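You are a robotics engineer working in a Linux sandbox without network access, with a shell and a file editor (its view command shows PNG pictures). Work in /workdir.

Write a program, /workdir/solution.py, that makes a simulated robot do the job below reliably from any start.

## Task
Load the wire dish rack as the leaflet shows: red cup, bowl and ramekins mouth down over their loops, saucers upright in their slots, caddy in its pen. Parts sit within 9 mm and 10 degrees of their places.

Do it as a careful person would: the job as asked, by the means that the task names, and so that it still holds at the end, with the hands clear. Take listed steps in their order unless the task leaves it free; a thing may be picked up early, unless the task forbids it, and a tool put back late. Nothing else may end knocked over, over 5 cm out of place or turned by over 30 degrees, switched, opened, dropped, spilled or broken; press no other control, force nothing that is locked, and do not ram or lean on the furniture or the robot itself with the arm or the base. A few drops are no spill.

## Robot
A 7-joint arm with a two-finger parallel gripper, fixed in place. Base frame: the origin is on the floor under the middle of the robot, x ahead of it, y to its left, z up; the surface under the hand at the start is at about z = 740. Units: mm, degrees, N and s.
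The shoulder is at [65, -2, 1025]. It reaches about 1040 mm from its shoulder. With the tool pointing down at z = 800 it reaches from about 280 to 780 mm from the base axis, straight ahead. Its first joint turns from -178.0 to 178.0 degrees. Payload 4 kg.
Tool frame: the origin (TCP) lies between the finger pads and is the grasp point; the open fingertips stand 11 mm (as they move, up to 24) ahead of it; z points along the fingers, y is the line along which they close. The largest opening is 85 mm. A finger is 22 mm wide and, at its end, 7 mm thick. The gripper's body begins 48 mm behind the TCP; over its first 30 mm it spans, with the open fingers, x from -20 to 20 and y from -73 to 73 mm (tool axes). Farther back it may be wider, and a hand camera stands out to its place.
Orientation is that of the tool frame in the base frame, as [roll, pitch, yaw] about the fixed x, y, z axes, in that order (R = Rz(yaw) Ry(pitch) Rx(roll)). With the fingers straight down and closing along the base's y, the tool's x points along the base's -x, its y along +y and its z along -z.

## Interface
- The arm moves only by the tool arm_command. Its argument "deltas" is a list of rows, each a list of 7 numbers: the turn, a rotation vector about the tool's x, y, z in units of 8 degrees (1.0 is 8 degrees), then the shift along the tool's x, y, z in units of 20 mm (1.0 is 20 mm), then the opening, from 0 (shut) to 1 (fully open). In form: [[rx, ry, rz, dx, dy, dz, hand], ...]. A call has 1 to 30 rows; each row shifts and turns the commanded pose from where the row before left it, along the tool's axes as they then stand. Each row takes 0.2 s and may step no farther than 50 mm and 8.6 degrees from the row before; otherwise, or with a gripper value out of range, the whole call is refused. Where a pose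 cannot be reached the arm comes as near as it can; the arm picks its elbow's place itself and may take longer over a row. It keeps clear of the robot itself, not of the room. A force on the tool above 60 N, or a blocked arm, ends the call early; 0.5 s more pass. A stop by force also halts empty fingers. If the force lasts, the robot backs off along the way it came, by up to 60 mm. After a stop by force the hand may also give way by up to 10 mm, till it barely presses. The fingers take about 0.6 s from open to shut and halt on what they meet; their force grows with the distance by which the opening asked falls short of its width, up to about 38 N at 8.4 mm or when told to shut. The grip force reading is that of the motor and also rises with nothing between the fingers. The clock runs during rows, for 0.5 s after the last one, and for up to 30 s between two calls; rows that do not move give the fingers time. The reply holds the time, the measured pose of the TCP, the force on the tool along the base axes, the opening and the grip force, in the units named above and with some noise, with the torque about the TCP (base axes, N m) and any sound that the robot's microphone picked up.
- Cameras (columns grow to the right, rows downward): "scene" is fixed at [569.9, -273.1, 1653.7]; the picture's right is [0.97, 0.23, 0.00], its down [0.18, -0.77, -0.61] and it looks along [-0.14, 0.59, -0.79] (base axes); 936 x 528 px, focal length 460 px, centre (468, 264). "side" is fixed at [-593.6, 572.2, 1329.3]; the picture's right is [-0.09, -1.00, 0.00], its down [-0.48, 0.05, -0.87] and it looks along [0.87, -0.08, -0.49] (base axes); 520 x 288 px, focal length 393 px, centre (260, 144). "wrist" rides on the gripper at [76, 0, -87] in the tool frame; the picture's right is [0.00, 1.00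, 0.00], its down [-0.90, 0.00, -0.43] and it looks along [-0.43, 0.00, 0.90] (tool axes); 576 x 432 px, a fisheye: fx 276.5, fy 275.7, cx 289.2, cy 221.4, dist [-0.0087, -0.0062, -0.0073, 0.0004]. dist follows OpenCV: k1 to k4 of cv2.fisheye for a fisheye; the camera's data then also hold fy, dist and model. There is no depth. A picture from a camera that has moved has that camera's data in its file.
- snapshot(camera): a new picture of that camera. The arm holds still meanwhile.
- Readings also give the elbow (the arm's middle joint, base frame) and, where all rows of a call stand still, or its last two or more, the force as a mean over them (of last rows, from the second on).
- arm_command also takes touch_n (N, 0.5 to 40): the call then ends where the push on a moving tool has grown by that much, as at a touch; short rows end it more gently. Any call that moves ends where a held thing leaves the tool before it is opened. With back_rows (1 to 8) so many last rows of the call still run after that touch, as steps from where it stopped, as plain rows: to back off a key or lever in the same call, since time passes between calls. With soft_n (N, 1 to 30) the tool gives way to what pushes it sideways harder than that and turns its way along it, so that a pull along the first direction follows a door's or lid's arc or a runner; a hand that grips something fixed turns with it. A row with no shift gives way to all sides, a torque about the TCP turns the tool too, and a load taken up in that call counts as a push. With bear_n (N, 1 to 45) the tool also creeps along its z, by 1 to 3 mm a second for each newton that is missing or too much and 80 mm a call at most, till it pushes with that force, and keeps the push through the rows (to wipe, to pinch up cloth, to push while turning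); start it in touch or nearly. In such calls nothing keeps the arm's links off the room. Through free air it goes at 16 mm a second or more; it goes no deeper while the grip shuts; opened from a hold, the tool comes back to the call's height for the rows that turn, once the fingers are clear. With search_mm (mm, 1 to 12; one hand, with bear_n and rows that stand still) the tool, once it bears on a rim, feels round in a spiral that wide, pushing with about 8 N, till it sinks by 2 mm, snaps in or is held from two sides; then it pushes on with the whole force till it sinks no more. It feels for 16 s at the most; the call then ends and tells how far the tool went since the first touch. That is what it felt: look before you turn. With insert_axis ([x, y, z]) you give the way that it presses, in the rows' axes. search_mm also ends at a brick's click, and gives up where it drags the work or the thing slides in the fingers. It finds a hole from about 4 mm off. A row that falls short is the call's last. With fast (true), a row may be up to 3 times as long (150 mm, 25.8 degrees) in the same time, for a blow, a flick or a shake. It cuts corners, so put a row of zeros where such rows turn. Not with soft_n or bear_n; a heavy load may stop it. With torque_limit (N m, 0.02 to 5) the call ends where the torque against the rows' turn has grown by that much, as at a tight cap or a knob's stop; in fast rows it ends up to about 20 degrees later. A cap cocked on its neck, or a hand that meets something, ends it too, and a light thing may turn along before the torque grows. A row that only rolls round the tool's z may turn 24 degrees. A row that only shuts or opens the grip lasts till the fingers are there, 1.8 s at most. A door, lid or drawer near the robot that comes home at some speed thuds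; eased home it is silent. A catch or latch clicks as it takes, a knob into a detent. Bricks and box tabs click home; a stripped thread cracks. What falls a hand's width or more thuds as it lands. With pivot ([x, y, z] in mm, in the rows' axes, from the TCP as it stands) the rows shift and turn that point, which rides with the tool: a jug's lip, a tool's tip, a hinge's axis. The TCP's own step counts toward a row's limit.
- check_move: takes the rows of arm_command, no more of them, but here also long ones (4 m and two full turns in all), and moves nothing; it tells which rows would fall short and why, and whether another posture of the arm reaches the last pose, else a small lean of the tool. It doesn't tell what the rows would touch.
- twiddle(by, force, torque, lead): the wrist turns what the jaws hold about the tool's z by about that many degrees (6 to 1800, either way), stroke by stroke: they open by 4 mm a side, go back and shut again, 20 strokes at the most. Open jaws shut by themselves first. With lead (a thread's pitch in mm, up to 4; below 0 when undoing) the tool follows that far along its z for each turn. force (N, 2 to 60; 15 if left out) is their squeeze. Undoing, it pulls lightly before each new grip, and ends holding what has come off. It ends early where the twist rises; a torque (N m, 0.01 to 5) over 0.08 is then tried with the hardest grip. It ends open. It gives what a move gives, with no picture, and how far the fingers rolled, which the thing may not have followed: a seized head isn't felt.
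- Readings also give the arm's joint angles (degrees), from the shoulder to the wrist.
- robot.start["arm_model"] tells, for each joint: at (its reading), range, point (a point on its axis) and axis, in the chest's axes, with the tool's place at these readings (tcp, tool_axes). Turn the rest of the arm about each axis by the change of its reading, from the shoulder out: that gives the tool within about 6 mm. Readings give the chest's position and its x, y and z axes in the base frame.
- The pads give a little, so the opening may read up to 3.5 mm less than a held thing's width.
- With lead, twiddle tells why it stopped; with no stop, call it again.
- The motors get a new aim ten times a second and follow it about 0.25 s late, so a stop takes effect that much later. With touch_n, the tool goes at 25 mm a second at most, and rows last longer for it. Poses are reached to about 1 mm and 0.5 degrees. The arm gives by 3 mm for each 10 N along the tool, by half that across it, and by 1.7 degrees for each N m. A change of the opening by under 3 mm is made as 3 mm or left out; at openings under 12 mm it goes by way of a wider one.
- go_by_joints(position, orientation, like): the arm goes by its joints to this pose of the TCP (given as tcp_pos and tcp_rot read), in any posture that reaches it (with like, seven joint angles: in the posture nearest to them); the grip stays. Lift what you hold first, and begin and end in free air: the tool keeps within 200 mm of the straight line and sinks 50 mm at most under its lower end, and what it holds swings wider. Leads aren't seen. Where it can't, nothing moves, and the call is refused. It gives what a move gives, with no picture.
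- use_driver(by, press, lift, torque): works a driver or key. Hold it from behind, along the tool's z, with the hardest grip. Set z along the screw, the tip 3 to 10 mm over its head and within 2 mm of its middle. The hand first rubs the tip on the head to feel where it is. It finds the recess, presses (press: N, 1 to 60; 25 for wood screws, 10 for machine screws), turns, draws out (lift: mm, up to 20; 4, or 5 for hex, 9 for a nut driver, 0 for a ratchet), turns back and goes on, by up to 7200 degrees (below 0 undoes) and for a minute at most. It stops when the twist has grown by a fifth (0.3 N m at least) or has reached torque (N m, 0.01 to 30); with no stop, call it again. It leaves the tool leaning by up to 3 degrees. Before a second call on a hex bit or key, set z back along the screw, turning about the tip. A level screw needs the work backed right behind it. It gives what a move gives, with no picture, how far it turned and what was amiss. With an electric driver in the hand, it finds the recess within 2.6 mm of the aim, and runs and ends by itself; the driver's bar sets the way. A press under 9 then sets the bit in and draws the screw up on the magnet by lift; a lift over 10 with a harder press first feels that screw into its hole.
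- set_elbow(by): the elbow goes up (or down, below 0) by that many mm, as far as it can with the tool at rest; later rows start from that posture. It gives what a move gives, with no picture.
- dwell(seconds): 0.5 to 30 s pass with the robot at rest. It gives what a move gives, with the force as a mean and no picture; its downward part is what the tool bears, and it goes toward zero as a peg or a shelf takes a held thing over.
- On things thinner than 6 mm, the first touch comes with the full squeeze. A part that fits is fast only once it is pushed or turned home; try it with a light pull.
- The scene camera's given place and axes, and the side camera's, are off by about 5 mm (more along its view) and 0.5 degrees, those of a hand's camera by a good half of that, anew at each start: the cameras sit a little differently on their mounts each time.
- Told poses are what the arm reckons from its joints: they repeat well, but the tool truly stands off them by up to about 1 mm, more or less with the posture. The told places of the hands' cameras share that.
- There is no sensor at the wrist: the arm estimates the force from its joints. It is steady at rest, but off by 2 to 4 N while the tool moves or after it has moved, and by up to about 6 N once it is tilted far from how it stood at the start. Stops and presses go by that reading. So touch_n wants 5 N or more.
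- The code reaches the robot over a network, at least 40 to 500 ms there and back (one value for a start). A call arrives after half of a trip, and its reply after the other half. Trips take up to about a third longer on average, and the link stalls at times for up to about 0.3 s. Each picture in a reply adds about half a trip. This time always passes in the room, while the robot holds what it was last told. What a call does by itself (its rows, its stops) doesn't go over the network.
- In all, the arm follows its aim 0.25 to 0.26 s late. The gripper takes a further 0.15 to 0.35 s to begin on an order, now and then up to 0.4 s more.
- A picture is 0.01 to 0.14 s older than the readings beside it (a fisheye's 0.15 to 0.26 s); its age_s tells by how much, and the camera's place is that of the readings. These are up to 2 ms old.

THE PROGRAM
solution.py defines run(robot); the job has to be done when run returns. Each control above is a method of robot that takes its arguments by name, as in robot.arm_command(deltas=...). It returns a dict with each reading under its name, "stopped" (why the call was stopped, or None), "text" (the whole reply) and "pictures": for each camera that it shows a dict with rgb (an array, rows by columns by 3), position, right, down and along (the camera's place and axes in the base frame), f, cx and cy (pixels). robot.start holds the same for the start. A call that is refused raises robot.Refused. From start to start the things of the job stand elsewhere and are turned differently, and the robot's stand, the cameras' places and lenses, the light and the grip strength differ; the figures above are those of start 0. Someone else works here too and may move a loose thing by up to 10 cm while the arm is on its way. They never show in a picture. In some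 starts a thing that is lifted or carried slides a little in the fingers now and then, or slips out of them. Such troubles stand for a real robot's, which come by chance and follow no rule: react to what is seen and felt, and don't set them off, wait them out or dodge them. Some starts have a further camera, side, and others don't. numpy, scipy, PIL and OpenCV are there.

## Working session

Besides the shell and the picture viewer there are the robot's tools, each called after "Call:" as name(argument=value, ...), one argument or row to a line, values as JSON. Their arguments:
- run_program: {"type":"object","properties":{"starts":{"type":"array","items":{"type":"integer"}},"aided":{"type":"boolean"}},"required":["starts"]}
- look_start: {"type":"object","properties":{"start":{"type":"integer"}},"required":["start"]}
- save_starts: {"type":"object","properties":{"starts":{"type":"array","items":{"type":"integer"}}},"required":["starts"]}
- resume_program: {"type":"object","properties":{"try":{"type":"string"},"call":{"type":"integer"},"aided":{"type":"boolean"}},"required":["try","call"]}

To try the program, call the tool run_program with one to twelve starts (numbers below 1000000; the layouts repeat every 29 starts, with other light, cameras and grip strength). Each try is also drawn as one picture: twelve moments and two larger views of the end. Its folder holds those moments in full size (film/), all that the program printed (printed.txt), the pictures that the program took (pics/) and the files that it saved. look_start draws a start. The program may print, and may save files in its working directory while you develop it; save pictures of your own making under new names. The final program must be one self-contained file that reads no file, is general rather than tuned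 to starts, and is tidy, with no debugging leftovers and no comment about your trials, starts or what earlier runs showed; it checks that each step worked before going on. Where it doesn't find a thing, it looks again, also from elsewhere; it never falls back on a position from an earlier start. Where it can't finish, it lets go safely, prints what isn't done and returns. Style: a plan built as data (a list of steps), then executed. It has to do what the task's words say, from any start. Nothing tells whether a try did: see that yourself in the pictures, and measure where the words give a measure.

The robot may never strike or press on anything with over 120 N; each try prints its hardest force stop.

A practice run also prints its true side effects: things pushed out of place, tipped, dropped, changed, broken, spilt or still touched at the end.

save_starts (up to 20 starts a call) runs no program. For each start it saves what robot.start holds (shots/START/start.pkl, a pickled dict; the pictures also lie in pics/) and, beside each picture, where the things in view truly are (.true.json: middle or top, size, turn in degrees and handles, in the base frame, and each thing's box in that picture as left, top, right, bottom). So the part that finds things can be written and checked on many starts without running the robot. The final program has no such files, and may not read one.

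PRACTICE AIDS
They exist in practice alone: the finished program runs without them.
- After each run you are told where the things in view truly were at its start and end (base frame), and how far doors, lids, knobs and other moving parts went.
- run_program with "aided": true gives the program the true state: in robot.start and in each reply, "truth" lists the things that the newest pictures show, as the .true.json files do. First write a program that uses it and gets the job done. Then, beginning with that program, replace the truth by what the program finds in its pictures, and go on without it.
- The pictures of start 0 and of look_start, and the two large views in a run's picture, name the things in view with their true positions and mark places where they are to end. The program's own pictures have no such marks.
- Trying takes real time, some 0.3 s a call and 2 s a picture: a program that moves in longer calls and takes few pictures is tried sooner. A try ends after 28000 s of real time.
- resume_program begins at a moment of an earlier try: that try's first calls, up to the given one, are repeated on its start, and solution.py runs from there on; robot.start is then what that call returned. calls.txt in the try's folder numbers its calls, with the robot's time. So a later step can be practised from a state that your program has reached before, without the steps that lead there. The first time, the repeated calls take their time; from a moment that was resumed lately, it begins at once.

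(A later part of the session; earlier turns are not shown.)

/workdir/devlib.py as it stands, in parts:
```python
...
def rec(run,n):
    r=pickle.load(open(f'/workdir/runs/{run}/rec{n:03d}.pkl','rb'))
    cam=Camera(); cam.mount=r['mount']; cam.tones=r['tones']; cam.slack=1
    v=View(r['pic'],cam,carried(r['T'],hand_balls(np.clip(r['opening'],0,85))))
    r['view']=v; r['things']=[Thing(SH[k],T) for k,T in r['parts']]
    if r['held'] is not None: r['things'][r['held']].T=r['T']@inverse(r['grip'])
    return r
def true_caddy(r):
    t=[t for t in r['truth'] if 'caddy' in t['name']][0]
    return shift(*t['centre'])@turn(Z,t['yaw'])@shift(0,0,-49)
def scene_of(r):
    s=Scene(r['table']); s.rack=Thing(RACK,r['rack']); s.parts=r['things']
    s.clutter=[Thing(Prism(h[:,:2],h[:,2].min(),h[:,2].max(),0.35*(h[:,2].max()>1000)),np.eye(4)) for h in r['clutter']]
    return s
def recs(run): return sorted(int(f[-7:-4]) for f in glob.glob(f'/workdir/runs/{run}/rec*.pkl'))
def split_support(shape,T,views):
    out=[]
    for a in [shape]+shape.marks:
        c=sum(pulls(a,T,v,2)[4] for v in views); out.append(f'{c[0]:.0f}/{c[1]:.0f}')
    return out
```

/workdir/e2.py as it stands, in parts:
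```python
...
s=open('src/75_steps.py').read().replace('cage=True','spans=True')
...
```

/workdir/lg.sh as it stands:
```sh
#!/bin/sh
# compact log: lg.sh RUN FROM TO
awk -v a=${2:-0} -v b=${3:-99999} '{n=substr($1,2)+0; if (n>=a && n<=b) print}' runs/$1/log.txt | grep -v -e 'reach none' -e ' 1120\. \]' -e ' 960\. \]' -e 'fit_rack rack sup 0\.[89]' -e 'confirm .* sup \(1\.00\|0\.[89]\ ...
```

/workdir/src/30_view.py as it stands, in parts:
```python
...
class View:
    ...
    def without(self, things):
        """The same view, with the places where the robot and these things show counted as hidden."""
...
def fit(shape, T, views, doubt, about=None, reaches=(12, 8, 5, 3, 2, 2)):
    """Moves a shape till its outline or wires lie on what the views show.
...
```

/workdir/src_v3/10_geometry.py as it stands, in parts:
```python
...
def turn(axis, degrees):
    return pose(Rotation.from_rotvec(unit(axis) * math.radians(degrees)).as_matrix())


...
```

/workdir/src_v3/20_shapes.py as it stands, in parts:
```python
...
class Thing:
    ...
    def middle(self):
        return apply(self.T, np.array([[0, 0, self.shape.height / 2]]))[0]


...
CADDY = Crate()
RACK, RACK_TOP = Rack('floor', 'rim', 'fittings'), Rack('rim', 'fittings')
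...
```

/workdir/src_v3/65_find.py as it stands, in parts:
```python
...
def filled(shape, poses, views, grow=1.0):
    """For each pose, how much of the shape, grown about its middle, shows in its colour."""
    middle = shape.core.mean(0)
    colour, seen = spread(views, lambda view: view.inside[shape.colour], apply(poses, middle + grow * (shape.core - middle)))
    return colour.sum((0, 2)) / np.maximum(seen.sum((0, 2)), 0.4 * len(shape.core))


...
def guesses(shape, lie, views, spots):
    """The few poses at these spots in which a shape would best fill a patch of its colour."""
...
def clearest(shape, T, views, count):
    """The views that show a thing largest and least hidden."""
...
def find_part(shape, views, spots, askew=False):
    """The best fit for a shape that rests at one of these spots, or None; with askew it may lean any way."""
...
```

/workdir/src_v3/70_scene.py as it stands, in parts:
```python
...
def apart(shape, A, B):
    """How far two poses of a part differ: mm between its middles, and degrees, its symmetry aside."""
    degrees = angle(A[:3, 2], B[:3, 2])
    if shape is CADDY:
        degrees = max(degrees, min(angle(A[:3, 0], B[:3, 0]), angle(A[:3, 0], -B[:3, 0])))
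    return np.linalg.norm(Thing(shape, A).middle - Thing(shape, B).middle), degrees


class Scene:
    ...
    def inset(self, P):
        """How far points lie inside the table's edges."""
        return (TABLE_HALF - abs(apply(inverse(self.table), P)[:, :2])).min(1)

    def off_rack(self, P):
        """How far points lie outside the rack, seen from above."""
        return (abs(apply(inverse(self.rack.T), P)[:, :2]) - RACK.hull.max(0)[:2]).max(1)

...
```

View /workdir/runs/011_start67/film.png

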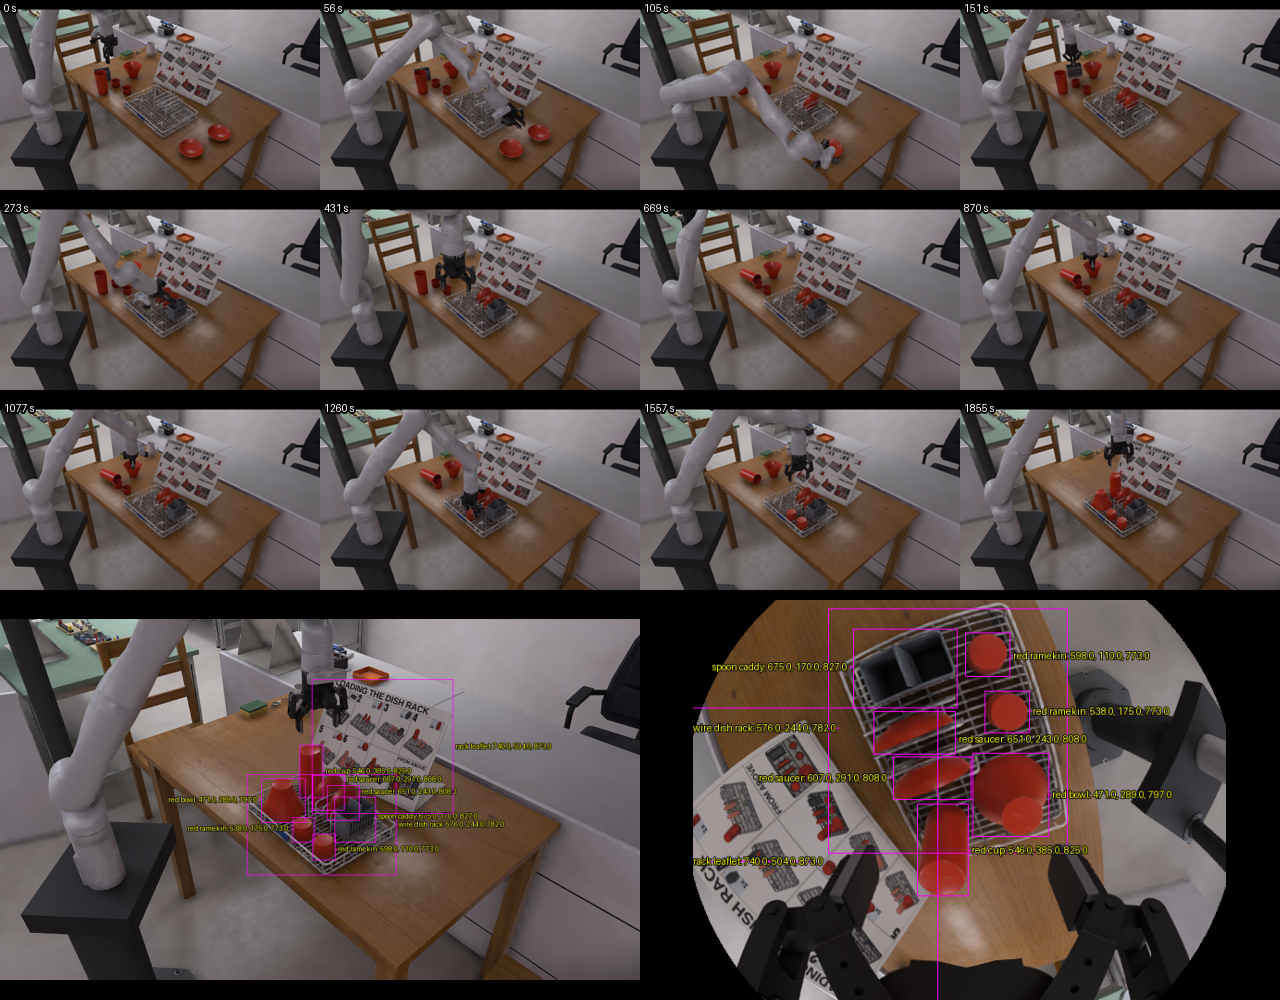

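```bash
cd /workdir; cat t17.py; cat t20.py | head -40; sh lg.sh 011_start86 158 240 | cut -c1-150 | head -70
```

```text
from devlib import *
import time
for run,a,b in (('009_start15',312,328),('009_start9',79,92),('008_start5',405,440),('008_start12',113,135),('009_start0',176,193),('009_start27',277,294)):
    R=[rec(run,n) for n in recs(run) if a<=n<=b][:7]; s=scene_of(R[-1]); views=[r['view'] for r in R]; t=time.time()
    s.follow_rack(views[-3:])
    s.find_loose(views,[] if len(sys.argv)>1 else [p for p in s.parts if s.in_rack(p) and s.confirm(p,views[-3:])],True)
    tr={(t['name'],tuple(t['centre'])):t for r in R for t in r['truth']}.values(); out=[]
    for p in s.parts:
        c=[t for t in tr if t['name'].endswith(p.shape.name)]
        if not c: out.append(f'{p.shape.name} FALSE'); continue
        t_=min(c,key=lambda t:np.linalg.norm(p.middle-t['centre'])); out.append(f"{p.shape.name} {np.linalg.norm(p.middle-t_['centre']):.1f} {angle(p.T[:3,2],Z):.0f}/{t_.get('tilt')}")
    print(run,[r['n'] for r in R],'%.0fs'%(time.time()-t),len(s.parts),' | '.join(out))
from devlib import *
import time
out=[];o2=[]
for run in sorted(glob.glob('runs/009*'))+['runs/008_start12']:
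    run=run[5:]; N=recs(run); last=rec(run,N[9]); s=scene_of(last)
    R=[rec(run,n) for n in N[:9]] if run[2]=='9' else [rec(run,n) for n in N if 113<=n<=125]
    R=[r for r in R if r['cam']=='wrist']
    for r in R: r['view'].camera.mount=last['mount']
    if run[2]=='8': s=scene_of(R[-1])
    views=[r['view'] for r in R]; tr=[t for r in R for t in r['truth'] if 'caddy' in t['name']][0]
    spots=s.spots(-10,8); spots=spots[s.off_rack(spots)>10]
    f=find_part(CADDY,[v.without([p for p in s.parts if p.shape is not CADDY]+[s.rack]) for v in views],spots)
    out.append('none' if not f else f"{f.support:.2f}/{np.linalg.norm(Thing(CADDY,f.T).middle-tr['centre']):.1f}")
    if run[2]=='9':
      e=[]
      for l in open(f'runs/{run}/log.txt'):
        if ('measure_grip caddy' in l or 'follow caddy' in l or 'confirm caddy' in l) and 'err [' in l:
            n=int(l[1:].split()[0]); r=rec(run,n); s=scene_of(r); c=[p for p in s.parts if p.shape is CADDY][0]
            if not [t for t in r['truth'] if 'caddy' in t['name']] or np.linalg.norm(true_caddy(r)[:3,3]-c.T[:3,3])>20: continue
            v=s.unhidden(r['view'],c)
            f=refit(CADDY,c.T,[v],IN_HAND,r['T']) if 'measure' in l else refit(CADDY,c.T,[v],on_table(10) if 'follow' in l else [5,5,2,.06,.06,.06])
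            if f.visible>.25: e.append((f.support,np.linalg.norm(Thing(CADDY,f.T).middle-Thing(CADDY,true_caddy(r)).middle)))
      e=np.array(e); o2.append(f'{e[:,0].min():.2f}/{e[:,1].max():.1f}')
print(*out); print(*o2)
[159] reach cost 0.6 site [532.4 250.5 765.7] q [ 59. 57. 0. 65. 49. 96. -133.] dq 3
[160] follow bowl sup 1.00 vis 0.71 d 1.2 0.3 err [-0. 0.4 0.1] tilt 68/68 
[162] follow bowl sup 0.99 vis 0.96 d 0.5 0.2 err [-0.2 0.3 -0.4] tilt 68/68 
[164] follow bowl sup 0.90 vis 0.92 d 0.6 0.2 err [0.1 0.2 0.1] tilt 68/68 
[165] fingers (0,) -> 59.2
[167] MG bowl sup 0.93 vis 0.80 d 14.1 0.5 err [-0.3 -0.2 -0.6] tilt 68/69 w 59.2
[167] touch_down
[169] fingers (65.2, 85) -> 85.2
[170] follow bowl sup 0.92 vis 0.91 d 14.6 0.4 err [-1. 0.3 -0.3] tilt 68/68 
[170] pick bowl bowl
[172] follow bowl sup 0.93 vis 0.92 d 1.0 0.1 err [-1.7 1.1 -0.3] tilt 68/68 
[173] fingers (0,) -> 65.2
[175] MG bowl sup 0.84 vis 0.78 d 18.7 3.8 err [-0.5 0.1 -0.9] tilt 72/73 w 58.3
[175] touch_down
[177] fingers (64.3, 85) -> 85.2
[178] follow bowl sup 0.92 vis 0.92 d 20.7 0.0 err [-0.3 1.2 -0.1] tilt 68/67 
[178] pick bowl bowl
[180] follow bowl sup 0.90 vis 0.91 d 1.5 0.1 err [-0.5 2.7 -0. ] tilt 68/67 
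[181] fingers (0,) -> 57.1
[181] !! pick Trouble('the fingers missed the bowl')
[181] recover 
[184] survey
[193] look_over_rack
[199] confirm saucer sup 0.70 vis 1.00 d 0.5 1.6 err [-0.3 -1.1 0. ] tilt 87/86 
[199] pick bowl bowl
[201] reach cost 0.5 site [558. 204.3 766.4] q [ 54. 56. 0. 69. 50. 93. -133.] dq 2
[202] follow bowl sup 1.00 vis 1.00 d 2.5 0.3 err [-1. 1.7 0.6] tilt 68/68 
[204] follow bowl sup 0.97 vis 0.93 d 1.1 0.1 err [-0. 1.5 0. ] tilt 68/68 
[206] follow bowl sup 0.88 vis 0.89 d 2.3 0.0 err [-0.7 -0.6 -0.3] tilt 68/68 
[208] fingers (0,) -> 58.8
[210] MG bowl sup 0.92 vis 0.76 d 14.6 0.6 err [-0.5 0.4 -0.7] tilt 68/69 w 58.8
[210] touch_down
[212] fingers (64.8, 85) -> 85.2
[213] follow bowl sup 0.88 vis 0.89 d 15.2 0.2 err [-0.3 -0. -0.4] tilt 68/68 
[213] pick bowl bowl
[215] follow bowl sup 0.86 vis 0.89 d 0.8 0.1 err [-0.3 0.8 -0.6] tilt 68/68 
[216] fingers (0,) -> 59.2
[218] MG bowl sup 0.92 vis 0.76 d 15.8 0.7 err [-0.8 0.1 -1. ] tilt 68/69 w 59.2
[218] touch_down
[220] fingers (65.2, 85) -> 84.8
[221] follow bowl sup 0.91 vis 0.88 d 16.4 0.5 err [-0.8 0.7 -0.6] tilt 68/68 
[221] pick bowl bowl
[223] follow bowl sup 0.90 vis 0.88 d 0.7 0.0 err [-0.7 1.3 -0.2] tilt 68/68 
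[224] fingers (0,) -> 65.5
[226] MG bowl sup 0.80 vis 0.75 d 16.9 3.6 err [-0.8 0.7 -0.3] tilt 72/73 w 58.3
[226] touch_down
[228] fingers (64.3, 85) -> 85.2
[229] follow bowl sup 0.93 vis 0.88 d 17.4 0.4 err [-0.4 0.4 -0.2] tilt 68/67 
[229] pick bowl bowl
[231] follow bowl sup 0.91 vis 0.87 d 1.3 0.1 err [-0.6 1.5 0.6] tilt 68/67 
[232] fingers (0,) -> 65.5
[234] MG bowl sup 0.95 vis 0.74 d 5.5 0.2 err [-1.1 0.3 -0.7] tilt 68/68 w 65.5
[234] lay
[239] reach cost 1.3 site [614. 188. 829.] q [ -6. 58. 0. 71. -51. 77. -50.] dq 0
[240] MG bowl sup 1.00 vis 0.92 d 1.4 0.9 err [-0.6 -0. -0.8] tilt 179/179 w 65.5
```

```bash
cd /workdir; sh lg.sh 011_start67 215 400 | grep -v "fit_rack\|confirm\|look_over" | cut -c1-150 | head -60; cat t8.py
```

```text
[215] MG cup sup 1.00 vis 0.74 d 3.7 3.5 err [0.9 1.4 4.9] tilt 91/87 w 70.9
[218] MG cup sup 0.98 vis 0.72 d 4.2 3.4 err [0.6 1. 3.8] tilt 91/88 w 70.9
[219] fingers (76.9, 85) -> 85.3
[220] follow cup sup 1.00 vis 0.68 d 3.4 0.3 err [1.2 0.4 0.2] tilt 88/88 
[220] pick cup cup
[222] follow cup sup 1.00 vis 1.00 d 0.8 0.1 err [ 1. -0.2 -0.3] tilt 88/88 
[223] fingers (0,) -> 64.1
[225] MG cup sup 0.99 vis 0.88 d 23.4 2.2 err [ 0.3 -0. -1.2] tilt 90/89 w 60.5
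[225] touch_down
[227] fingers (66.5, 85) -> 85.3
[228] follow cup sup 1.00 vis 1.00 d 5.7 0.3 err [ 0.3 0.2 -0.9] tilt 88/88 
[228] pick cup cup
[230] follow cup sup 1.00 vis 1.00 d 0.4 0.0 err [ 0.2 0.4 -1.3] tilt 88/88 
[231] fingers (0,) -> 63.7
[233] MG cup sup 0.99 vis 0.84 d 1.0 0.5 err [ 0.8 -0.1 -0.5] tilt 88/88 w 63.7
[233] lay
[238] STOP go_by_joints the held thing left the tool F [0.2, -0.7, 5.5] w 42.5
[238] !! reach Trouble('the cup slipped out of the fingers')
[238] recover 
[240] survey
[255] pick cup cup
[256] reach cost 0.3 site [154.2 591.2 885.7] q [ 81. 44. -0. 60. -0. 75. -39.] dq 1
[257] follow cup sup 1.00 vis 1.00 d 0.8 0.0 err [ 0.6 -0. -0.3] tilt 180/180 
[259] follow cup sup 1.00 vis 1.00 d 0.1 0.0 err [ 0.6 -0. -0.4] tilt 180/180 
[261] follow cup sup 1.00 vis 1.00 d 0.3 0.0 err [ 0.4 -0.1 -0.4] tilt 180/180 
[262] fingers (0,) -> 62.3
[264] MG cup sup 0.99 vis 0.83 d 0.8 0.2 err [ 0.6 -0. -0. ] tilt 180/180 w 62.3
[264] seat cup
[265] STOP go_by_joints the held thing left the tool; the commanded pose is now the measured one ['heard: thud'] F [0.0, -0.6, 2.0] w 11.5
[265] !! reach Trouble('the cup slipped out of the fingers')
[265] recover 
[266] survey
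[275] reach cost 0.5 site [ 548. -190. 1120.] q [-21. 30. 0. 52. -0. 98. 92.] dq 0
[282] pick cup cup
[282] !! approach Trouble('there is no clear way to the cup')
[282] recover 
[282] survey
[297] pick cup cup
[297] !! approach Trouble('there is no clear way to the cup')
[297] recover 
[297] survey
[312] pick cup cup
[312] !! approach Trouble('there is no clear way to the cup')
[312] recover 
[312] survey
[314] reach cost 1.4 site [ 548. -190. 1120.] q [-21. 30. 0. 52. -0. 98. 92.] dq 1
[327] pick cup cup
[327] !! approach Trouble('there is no clear way to the cup')
[327] recover 
[327] survey
[342] load bowl
[342] pick bowl bowl
[343] reach cost 0.4 site [375.7 613.4 739.5] q [ 50. 32. -0. 89. -28. 40. -31.] dq 1
[344] follow bowl sup 0.97 vis 1.00 d 0.9 0.0 err [ 1. -0.1 -1.6] tilt 0/0 
[346] follow bowl sup 0.96 vis 0.92 d 0.9 0.0 err [ 0.5 0.6 -1.9] tilt 0/0 
[348] follow bowl sup 0.93 vis 0.86 d 0.3 0.0 err [ 0.4 0.4 -2. ] tilt 0/0 
[349] fingers (0,) -> 3.2
[351] MG bowl sup 0.96 vis 0.70 d 2.2 1.9 err [ 0.1 -0.2 -1.2] tilt 2/2 w 3.2
[351] lay
[352] reach cost 0.6 site [374.5 626.1 740. ] q [ 51. 46. -0. 80. -30. 42. -20.] dq 1
from devlib import *
ims=[]
for a in sys.argv[1:]:
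    run,ns=a.split(':')
    for n in ns.split(','):
        r=rec(run,int(n)); th=[(t.shape,t.T) for t in r['things']]
        im=draw(r['view'],th,1,False); cv2.putText(im,f'{run[4:]} {n}',(5,20),0,.6,(255,255,0),1); ims.append(im)
grid(ims,3)
```

```bash
cd /workdir; python -c "
from devlib import *
print([n for n in recs('011_start67') if 88<n<130 or 266<n<300])"; python t8.py 011_start67:101,103,105,122,124,120 
```

```text
[93, 95, 97, 99, 101, 103, 105, 108, 110, 112, 114, 116, 118, 120, 122, 124, 270, 272, 274, 276, 278, 280, 282, 285, 287, 289, 291, 293, 295, 297]
```

View /workdir/v/a.png

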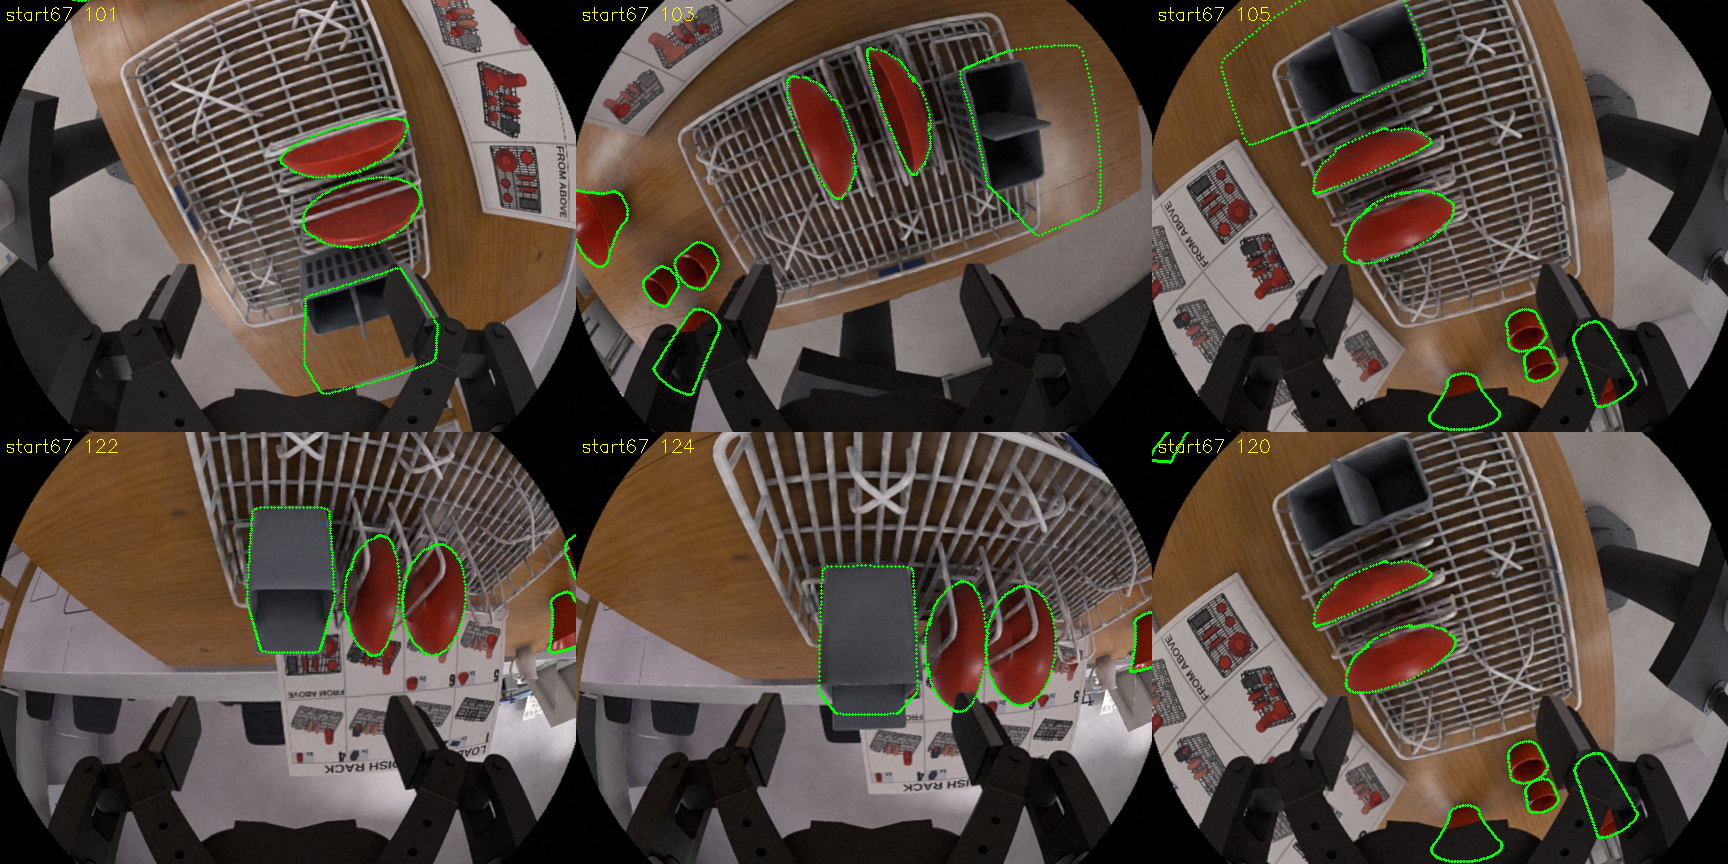

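```bash
cd /workdir; cat > t26.py <<'EOF'
from devlib import *
import time
run='011_start67'
for ns in ([93,95,97,99,101,103,105],[108,110,112,114,116,118,120]):
    R=[rec(run,n) for n in ns]; s=scene_of(R[-1]); views=[r['view'] for r in R]
    others=[p for p in s.parts if p.shape is not CADDY]
    masked=[v.without(others) for v in views]
    TT=true_caddy(R[-1]); doubt=[10,10,10,.25,.25,.25]
    f=fit(CADDY,TT,clearest(CADDY,TT,masked,3),doubt); print('from truth',f.support,f.visible,f.merit,apart(CADDY,f.T,TT),filled(CADDY,f.T[None],masked),split_support(CADDY,f.T,clearest(CADDY,TT,masked,3)))
    spots=s.spots(-10,8); inside=s.off_rack(spots)<10
    anywhere=np.vstack([spots[~inside]]+[spots[inside]+z*Z for z in (RACK.floor,40,70)])
    g=find_part(CADDY,[v.without([s.rack]) for v in masked],spots[~inside]); print('table',g and (g.support,g.merit,g.T[:3,3]))
    for tilt in range(0,181,30):
        for T in guesses(CADDY,turn(Y,-tilt),masked,anywhere):
            V=clearest(CADDY,T,masked,3); f=fit(CADDY,T,V,doubt)
            print(tilt,np.array(apart(CADDY,T,TT)),'->',np.array(apart(CADDY,f.T,TT)),f'{f.support:.2f} {f.visible:.2f} {f.merit:.2f}',filled(CADDY,f.T[None],masked),split_support(CADDY,f.T,V))
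EOF
python t26.py | head -80
```

```text
from truth 0.8526645768025078 1.0 2.460717485152832 (np.float64(0.9054396583475599), 2.085217462414137) [1.] ['308/533', '271/318', '0/0', '275/320']
table (np.float64(0.9166666666666666), np.float64(1.8502269496986707), array([1128.86,  104.8 ,  829.64]))
0 [437.  57.] -> [435.18  61.  ] 0.60 0.43 1.24 [0.74] ['55/79', '33/45', '0/0', '0/0']
0 [437.  57.] -> [435.18  61.  ] 0.60 0.43 1.24 [0.74] ['55/79', '33/45', '0/0', '0/0']
0 [8.32 3.  ] -> [2.8  2.96] 0.67 1.00 1.89 [1.] ['203/530', '247/318', '147/191', '0/0']
0 [8.32 3.  ] -> [2.8  2.96] 0.67 1.00 1.89 [1.] ['203/530', '247/318', '0/0', '147/191']
0 [22.05 87.  ] -> [22.67 89.79] 0.38 0.80 1.07 [0.97] ['111/370', '97/260', '0/0', '131/311']
30 [705.4  87.4] -> [708.02  86.22] 0.05 1.00 0.12 [0.8] ['15/177', '0/106', '0/0', '0/0']
30 [531.09  79.63] -> [531.11  78.66] 0.24 0.29 0.50 [0.89] ['15/85', '0/0', '19/56', '0/0']
30 [873.61  32.1 ] -> [878.06  18.97] 0.24 1.00 0.55 [0.97] ['48/179', '16/106', '0/0', '0/0']
30 [34.3  54.59] -> [38.52 59.72] 0.27 0.91 0.83 [0.95] ['83/438', '74/318', '260/898', '0/0']
30 [24.15 32.1 ] -> [20.14 30.63] 0.26 0.99 0.79 [0.98] ['74/520', '94/318', '232/960', '0/0']
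60 [26.26 70.45] -> [26.36 71.31] 0.30 0.81 0.83 [0.95] ['62/276', '11/40', '160/526', '0/0']
60 [15.01 88.5 ] -> [15.59 87.98] 0.26 0.91 0.77 [0.95] ['74/408', '25/85', '246/954', '0/0']
60 [35.34 65.21] -> [34.7  63.28] 0.28 0.93 0.84 [0.98] ['82/454', '0/0', '262/941', '0/0']
60 [873.97  61.61] -> [869.51  70.65] 0.06 1.00 0.16 [0.83] ['30/177', '0/0', '0/320', '0/0']
60 [11.99 74.2 ] -> [12.31 74.51] 0.29 0.95 0.87 [0.95] ['72/419', '42/212', '293/945', '0/0']
90 [24.55 90.  ] -> [20.49 92.16] 0.33 0.97 0.97 [0.96] ['86/491', '0/0', '315/960', '0/0']
90 [18.61 90.  ] -> [17.69 94.24] 0.32 0.87 0.94 [0.97] ['74/376', '0/0', '288/920', '0/0']
90 [14.75 90.  ] -> [ 8.73 96.98] 0.29 0.92 0.86 [0.96] ['156/418', '0/0', '254/960', '0/0']
90 [23.48 90.  ] -> [24.84 90.97] 0.32 0.87 0.93 [0.96] ['81/388', '0/0', '290/908', '0/0']
90 [20.66 90.  ] -> [17.61 85.63] 0.31 0.95 0.92 [0.97] ['95/455', '0/0', '291/960', '0/0']
120 [921.42 120.  ] -> [923.6  119.85] 0.04 0.74 0.10 [0.92] ['0/129', '8/100', '6/220', '0/0']
120 [437.26 120.  ] -> [436.66 123.05] 0.11 0.41 0.21 [0.76] ['9/72', '0/0', '0/0', '0/0']
120 [  8.12 120.  ] -> [  7.72 128.42] 0.30 0.98 0.88 [1.] ['160/502', '0/0', '266/960', '0/0']
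120 [ 17.45 120.  ] -> [ 16.3  118.59] 0.30 0.97 0.90 [0.92] ['154/451', '0/0', '299/960', '0/0']
120 [ 33.7 120. ] -> [ 25.38 123.91] 0.31 0.96 0.91 [0.94] ['62/463', '0/0', '302/960', '0/0']
150 [431.66 150.  ] -> [432.41 151.11] 0.43 0.39 0.86 [0.72] ['43/57', '0/0', '0/0', '0/0']
150 [531.11 150.  ] -> [530.54 151.72] 0.23 0.45 0.44 [0.89] ['26/76', '0/0', '0/0', '0/0']
150 [901.5 150. ] -> [900.26 149.31] 0.03 0.78 0.09 [0.81] ['0/130', '0/0', '11/259', '0/0']
150 [556. 150.] -> [557.85 149.05] 0.22 0.74 0.54 [0.87] ['18/95', '0/0', '0/0', '63/273']
150 [873.63 150.  ] -> [882.78 161.01] 0.52 1.00 1.13 [1.] ['91/175', '0/0', '0/0', '0/0']
180 [437. 180.] -> [436.41 173.28] 0.92 0.42 1.75 [1.] ['69/74', '0/0', '0/0', '0/0']
180 [437. 180.] -> [436.41 173.28] 0.92 0.42 1.75 [1.] ['69/74', '0/0', '0/0', '0/0']
180 [400.9 180. ] -> [404.44 172.48] 0.07 0.94 0.19 [0.86] ['55/296', '0/0', '0/0', '10/640']
180 [400.9 180. ] -> [404.44 172.48] 0.07 0.94 0.19 [0.86] ['55/296', '0/0', '10/640', '0/0']
180 [903.05 180.  ] -> [905.9  177.67] 0.30 0.90 0.65 [1.] ['48/159', '0/0', '0/0', '0/0']
from truth 0.8641975308641975 1.0 2.4971837822396608 (np.float64(1.1265344166503493), 2.0193900311356328) [0.99] ['251/533', '277/318', '0/0', '281/326']
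table None
0 [110.43  87.  ] -> [112.53  89.1 ] 0.60 0.55 1.39 [0.86] ['61/165', '69/114', '0/0', '0/0']
0 [110.43  87.  ] -> [112.53  89.1 ] 0.60 0.55 1.39 [0.86] ['61/165', '69/114', '0/0', '0/0']
0 [ 8.37 12.  ] -> [ 5.67 10.49] 0.35 1.00 1.01 [0.99] ['182/532', '162/318', '59/320', '0/0']
0 [ 8.37 12.  ] -> [ 5.67 10.49] 0.35 1.00 1.01 [0.99] ['182/532', '162/318', '0/0', '59/320']
0 [127.06   3.  ] -> [130.53   2.09] 0.51 0.50 1.04 [0.79] ['24/48', '36/64', '0/0', '0/0']
30 [949.46  30.14] -> [950.4   18.27] 0.25 1.00 0.58 [1.] ['43/179', '0/106', '0/0', '0/0']
30 [43.75 61.86] -> [45.46 64.23] 0.27 0.98 0.83 [0.88] ['64/502', '71/318', '240/813', '0/0']
30 [11.6  30.14] -> [ 9.15 30.11] 0.46 1.00 1.27 [0.99] ['262/535', '128/318', '0/0', '0/0']
30 [877.56  32.1 ] -> [888.81  26.05] 0.30 1.00 0.68 [0.76] ['34/120', '33/106', '0/0', '0/0']
30 [109.12  87.4 ] -> [111.48  89.57] 0.35 0.67 0.91 [0.82] ['78/175', '62/105', '57/274', '0/0']
60 [106.86  88.5 ] -> [107.82  88.22] 0.35 0.54 0.91 [0.76] ['69/205', '38/92', '111/350', '0/0']
60 [ 9.83 61.61] -> [ 9.11 56.26] 0.31 0.89 0.91 [0.95] ['90/430', '30/103', '274/891', '0/0']
60 [948.29  88.5 ] -> [946.6  87.6] 0.40 1.00 0.94 [0.9] ['109/178', '15/106', '0/0', '0/0']
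60 [11.99 74.2 ] -> [11.63 75.74] 0.35 0.94 1.05 [0.95] ['77/443', '67/212', '332/950', '0/0']
60 [25.28 60.05] -> [21.55 78.1 ] 0.36 0.93 1.08 [0.94] ['179/459', '47/190', '341/960', '0/0']
90 [113.28  90.  ] -> [107.88  90.8 ] 0.62 0.45 1.39 [0.77] ['42/99', '0/0', '77/123', '0/0']
90 [16.34 90.  ] -> [15.61 91.17] 0.31 0.92 0.90 [0.96] ['70/416', '0/0', '294/957', '0/0']
90 [23.48 90.  ] -> [23.1  90.96] 0.33 0.90 0.98 [0.95] ['92/407', '0/0', '305/927', '0/0']
90 [14.75 90.  ] -> [ 9.04 95.74] 0.32 0.94 0.95 [0.95] ['154/437', '0/0', '299/960', '0/0']
90 [44.09 90.  ] -> [44.4  91.54] 0.38 0.90 1.13 [0.92] ['50/388', '0/0', '373/946', '0/0']
120 [887.74 120.  ] -> [883.16 121.85] 0.03 1.00 0.09 [0.75] ['17/178', '0/0', '1/320', '0/0']
120 [ 25.3 120. ] -> [ 22.87 119.52] 0.34 0.94 1.00 [0.96] ['80/413', '0/0', '334/960', '0/0']
120 [966.18 120.  ] -> [965.87 125.64] 0.39 1.00 0.84 [0.89] ['70/177', '0/0', '0/0', '0/0']
120 [889.18 120.  ] -> [890.48 120.35] 0.02 1.00 0.06 [0.97] ['12/177', '0/0', '0/320', '0/0']
120 [111.14 120.  ] -> [113.82 125.19] 0.36 0.54 0.99 [0.73] ['106/315', '0/0', '176/490', '0/0']
150 [888.82 150.  ] -> [887.71 153.26] 0.03 1.00 0.09 [0.97] ['14/177', '0/0', '2/320', '0/0']
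150 [ 26.48 150.  ] -> [ 25.12 143.42] 0.35 0.92 1.03 [0.93] ['156/442', '0/0', '321/933', '0/0']
150 [371.91 150.  ] -> [374.37 154.86] 0.42 1.00 0.92 [0.74] ['75/177', '0/0', '0/0', '0/0']
150 [ 30.82 150.  ] -> [ 22.57 152.15] 0.43 0.99 1.10 [0.99] ['228/524', '0/0', '0/0', '0/0']
150 [ 22.33 150.  ] -> [ 19.86 163.97] 0.35 0.99 1.04 [0.95] ['194/526', '0/0', '317/960', '0/0']
180 [769.26 180.  ] -> [770.89 177.94] 0.21 1.00 0.46 [0.82] ['38/175', '0/0', '0/0', '0/0']
180 [769.26 180.  ] -> [770.89 177.94] 0.21 1.00 0.46 [0.82] ['38/175', '0/0', '0/0', '0/0']
180 [385.65 180.  ] -> [388.3  176.63] 0.19 1.00 0.41 [0.74] ['32/177', '0/0', '0/0', '0/0']
180 [385.65 180.  ] -> [388.3  176.63] 0.19 1.00 0.41 [0.74] ['32/177', '0/0', '0/0', '0/0']
180 [ 26.33 180.  ] -> [ 19.09 177.39] 0.63 1.00 1.78 [0.99] ['197/531', '0/0', '0/0', '318/513']
```

```bash
cd /workdir; python t8.py 011_start67:285,287,289,291 ; python - <<'EOF'
from devlib import *
r=rec('011_start67',297); s=scene_of(r)
for p in s.parts: print(p.shape.name,p.middle,p.T[:3,2], s.inset(p.middle[None]))
for c in s.clutter: print(c.shape.hull.min(0),c.shape.hull.max(0))
print([ (t['name'],t['centre'],t.get('tilt')) for t in rec('011_start67',285)['truth']])
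EOF
```

```text
saucer [608.96 290.43 806.9 ] [-0.68  0.74  0.06] [248.41]
saucer [652.2  242.04 807.6 ] [-0.68  0.73  0.06] [244.77]
caddy [676.67 172.38 809.35] [ 0.06  0.06 -1.  ] [212.81]
bowl [375.69 613.25 784.07] [0. 0. 1.] [311.73]
cup [228.23 560.96 773.6 ] [ 0.78 -0.62  0.04] [170.49]
ramekin [364.02 418.52 761.25] [-0.  0.  1.] [165.79]
ramekin [296.06 479.08 760.94] [-0. -0.  1.] [160.56]
[523.04 303.65 740.  ] [1104.28  723.67 1015.  ]
[('wire dish rack', [576.0, 244.0, 782.0], 0), ('red cup', [227.0, 563.0, 773.0], 88), ('red bowl', [375.0, 614.0, 785.0], 0), ('red ramekin', [363.0, 419.0, 761.0], 0), ('red saucer', [608.0, 291.0, 808.0], 86), ('red ramekin', [295.0, 481.0, 761.0], 0), ('red saucer', [651.0, 243.0, 808.0], 86), ('spoon caddy', [675.0, 170.0, 827.0], 0)]
```

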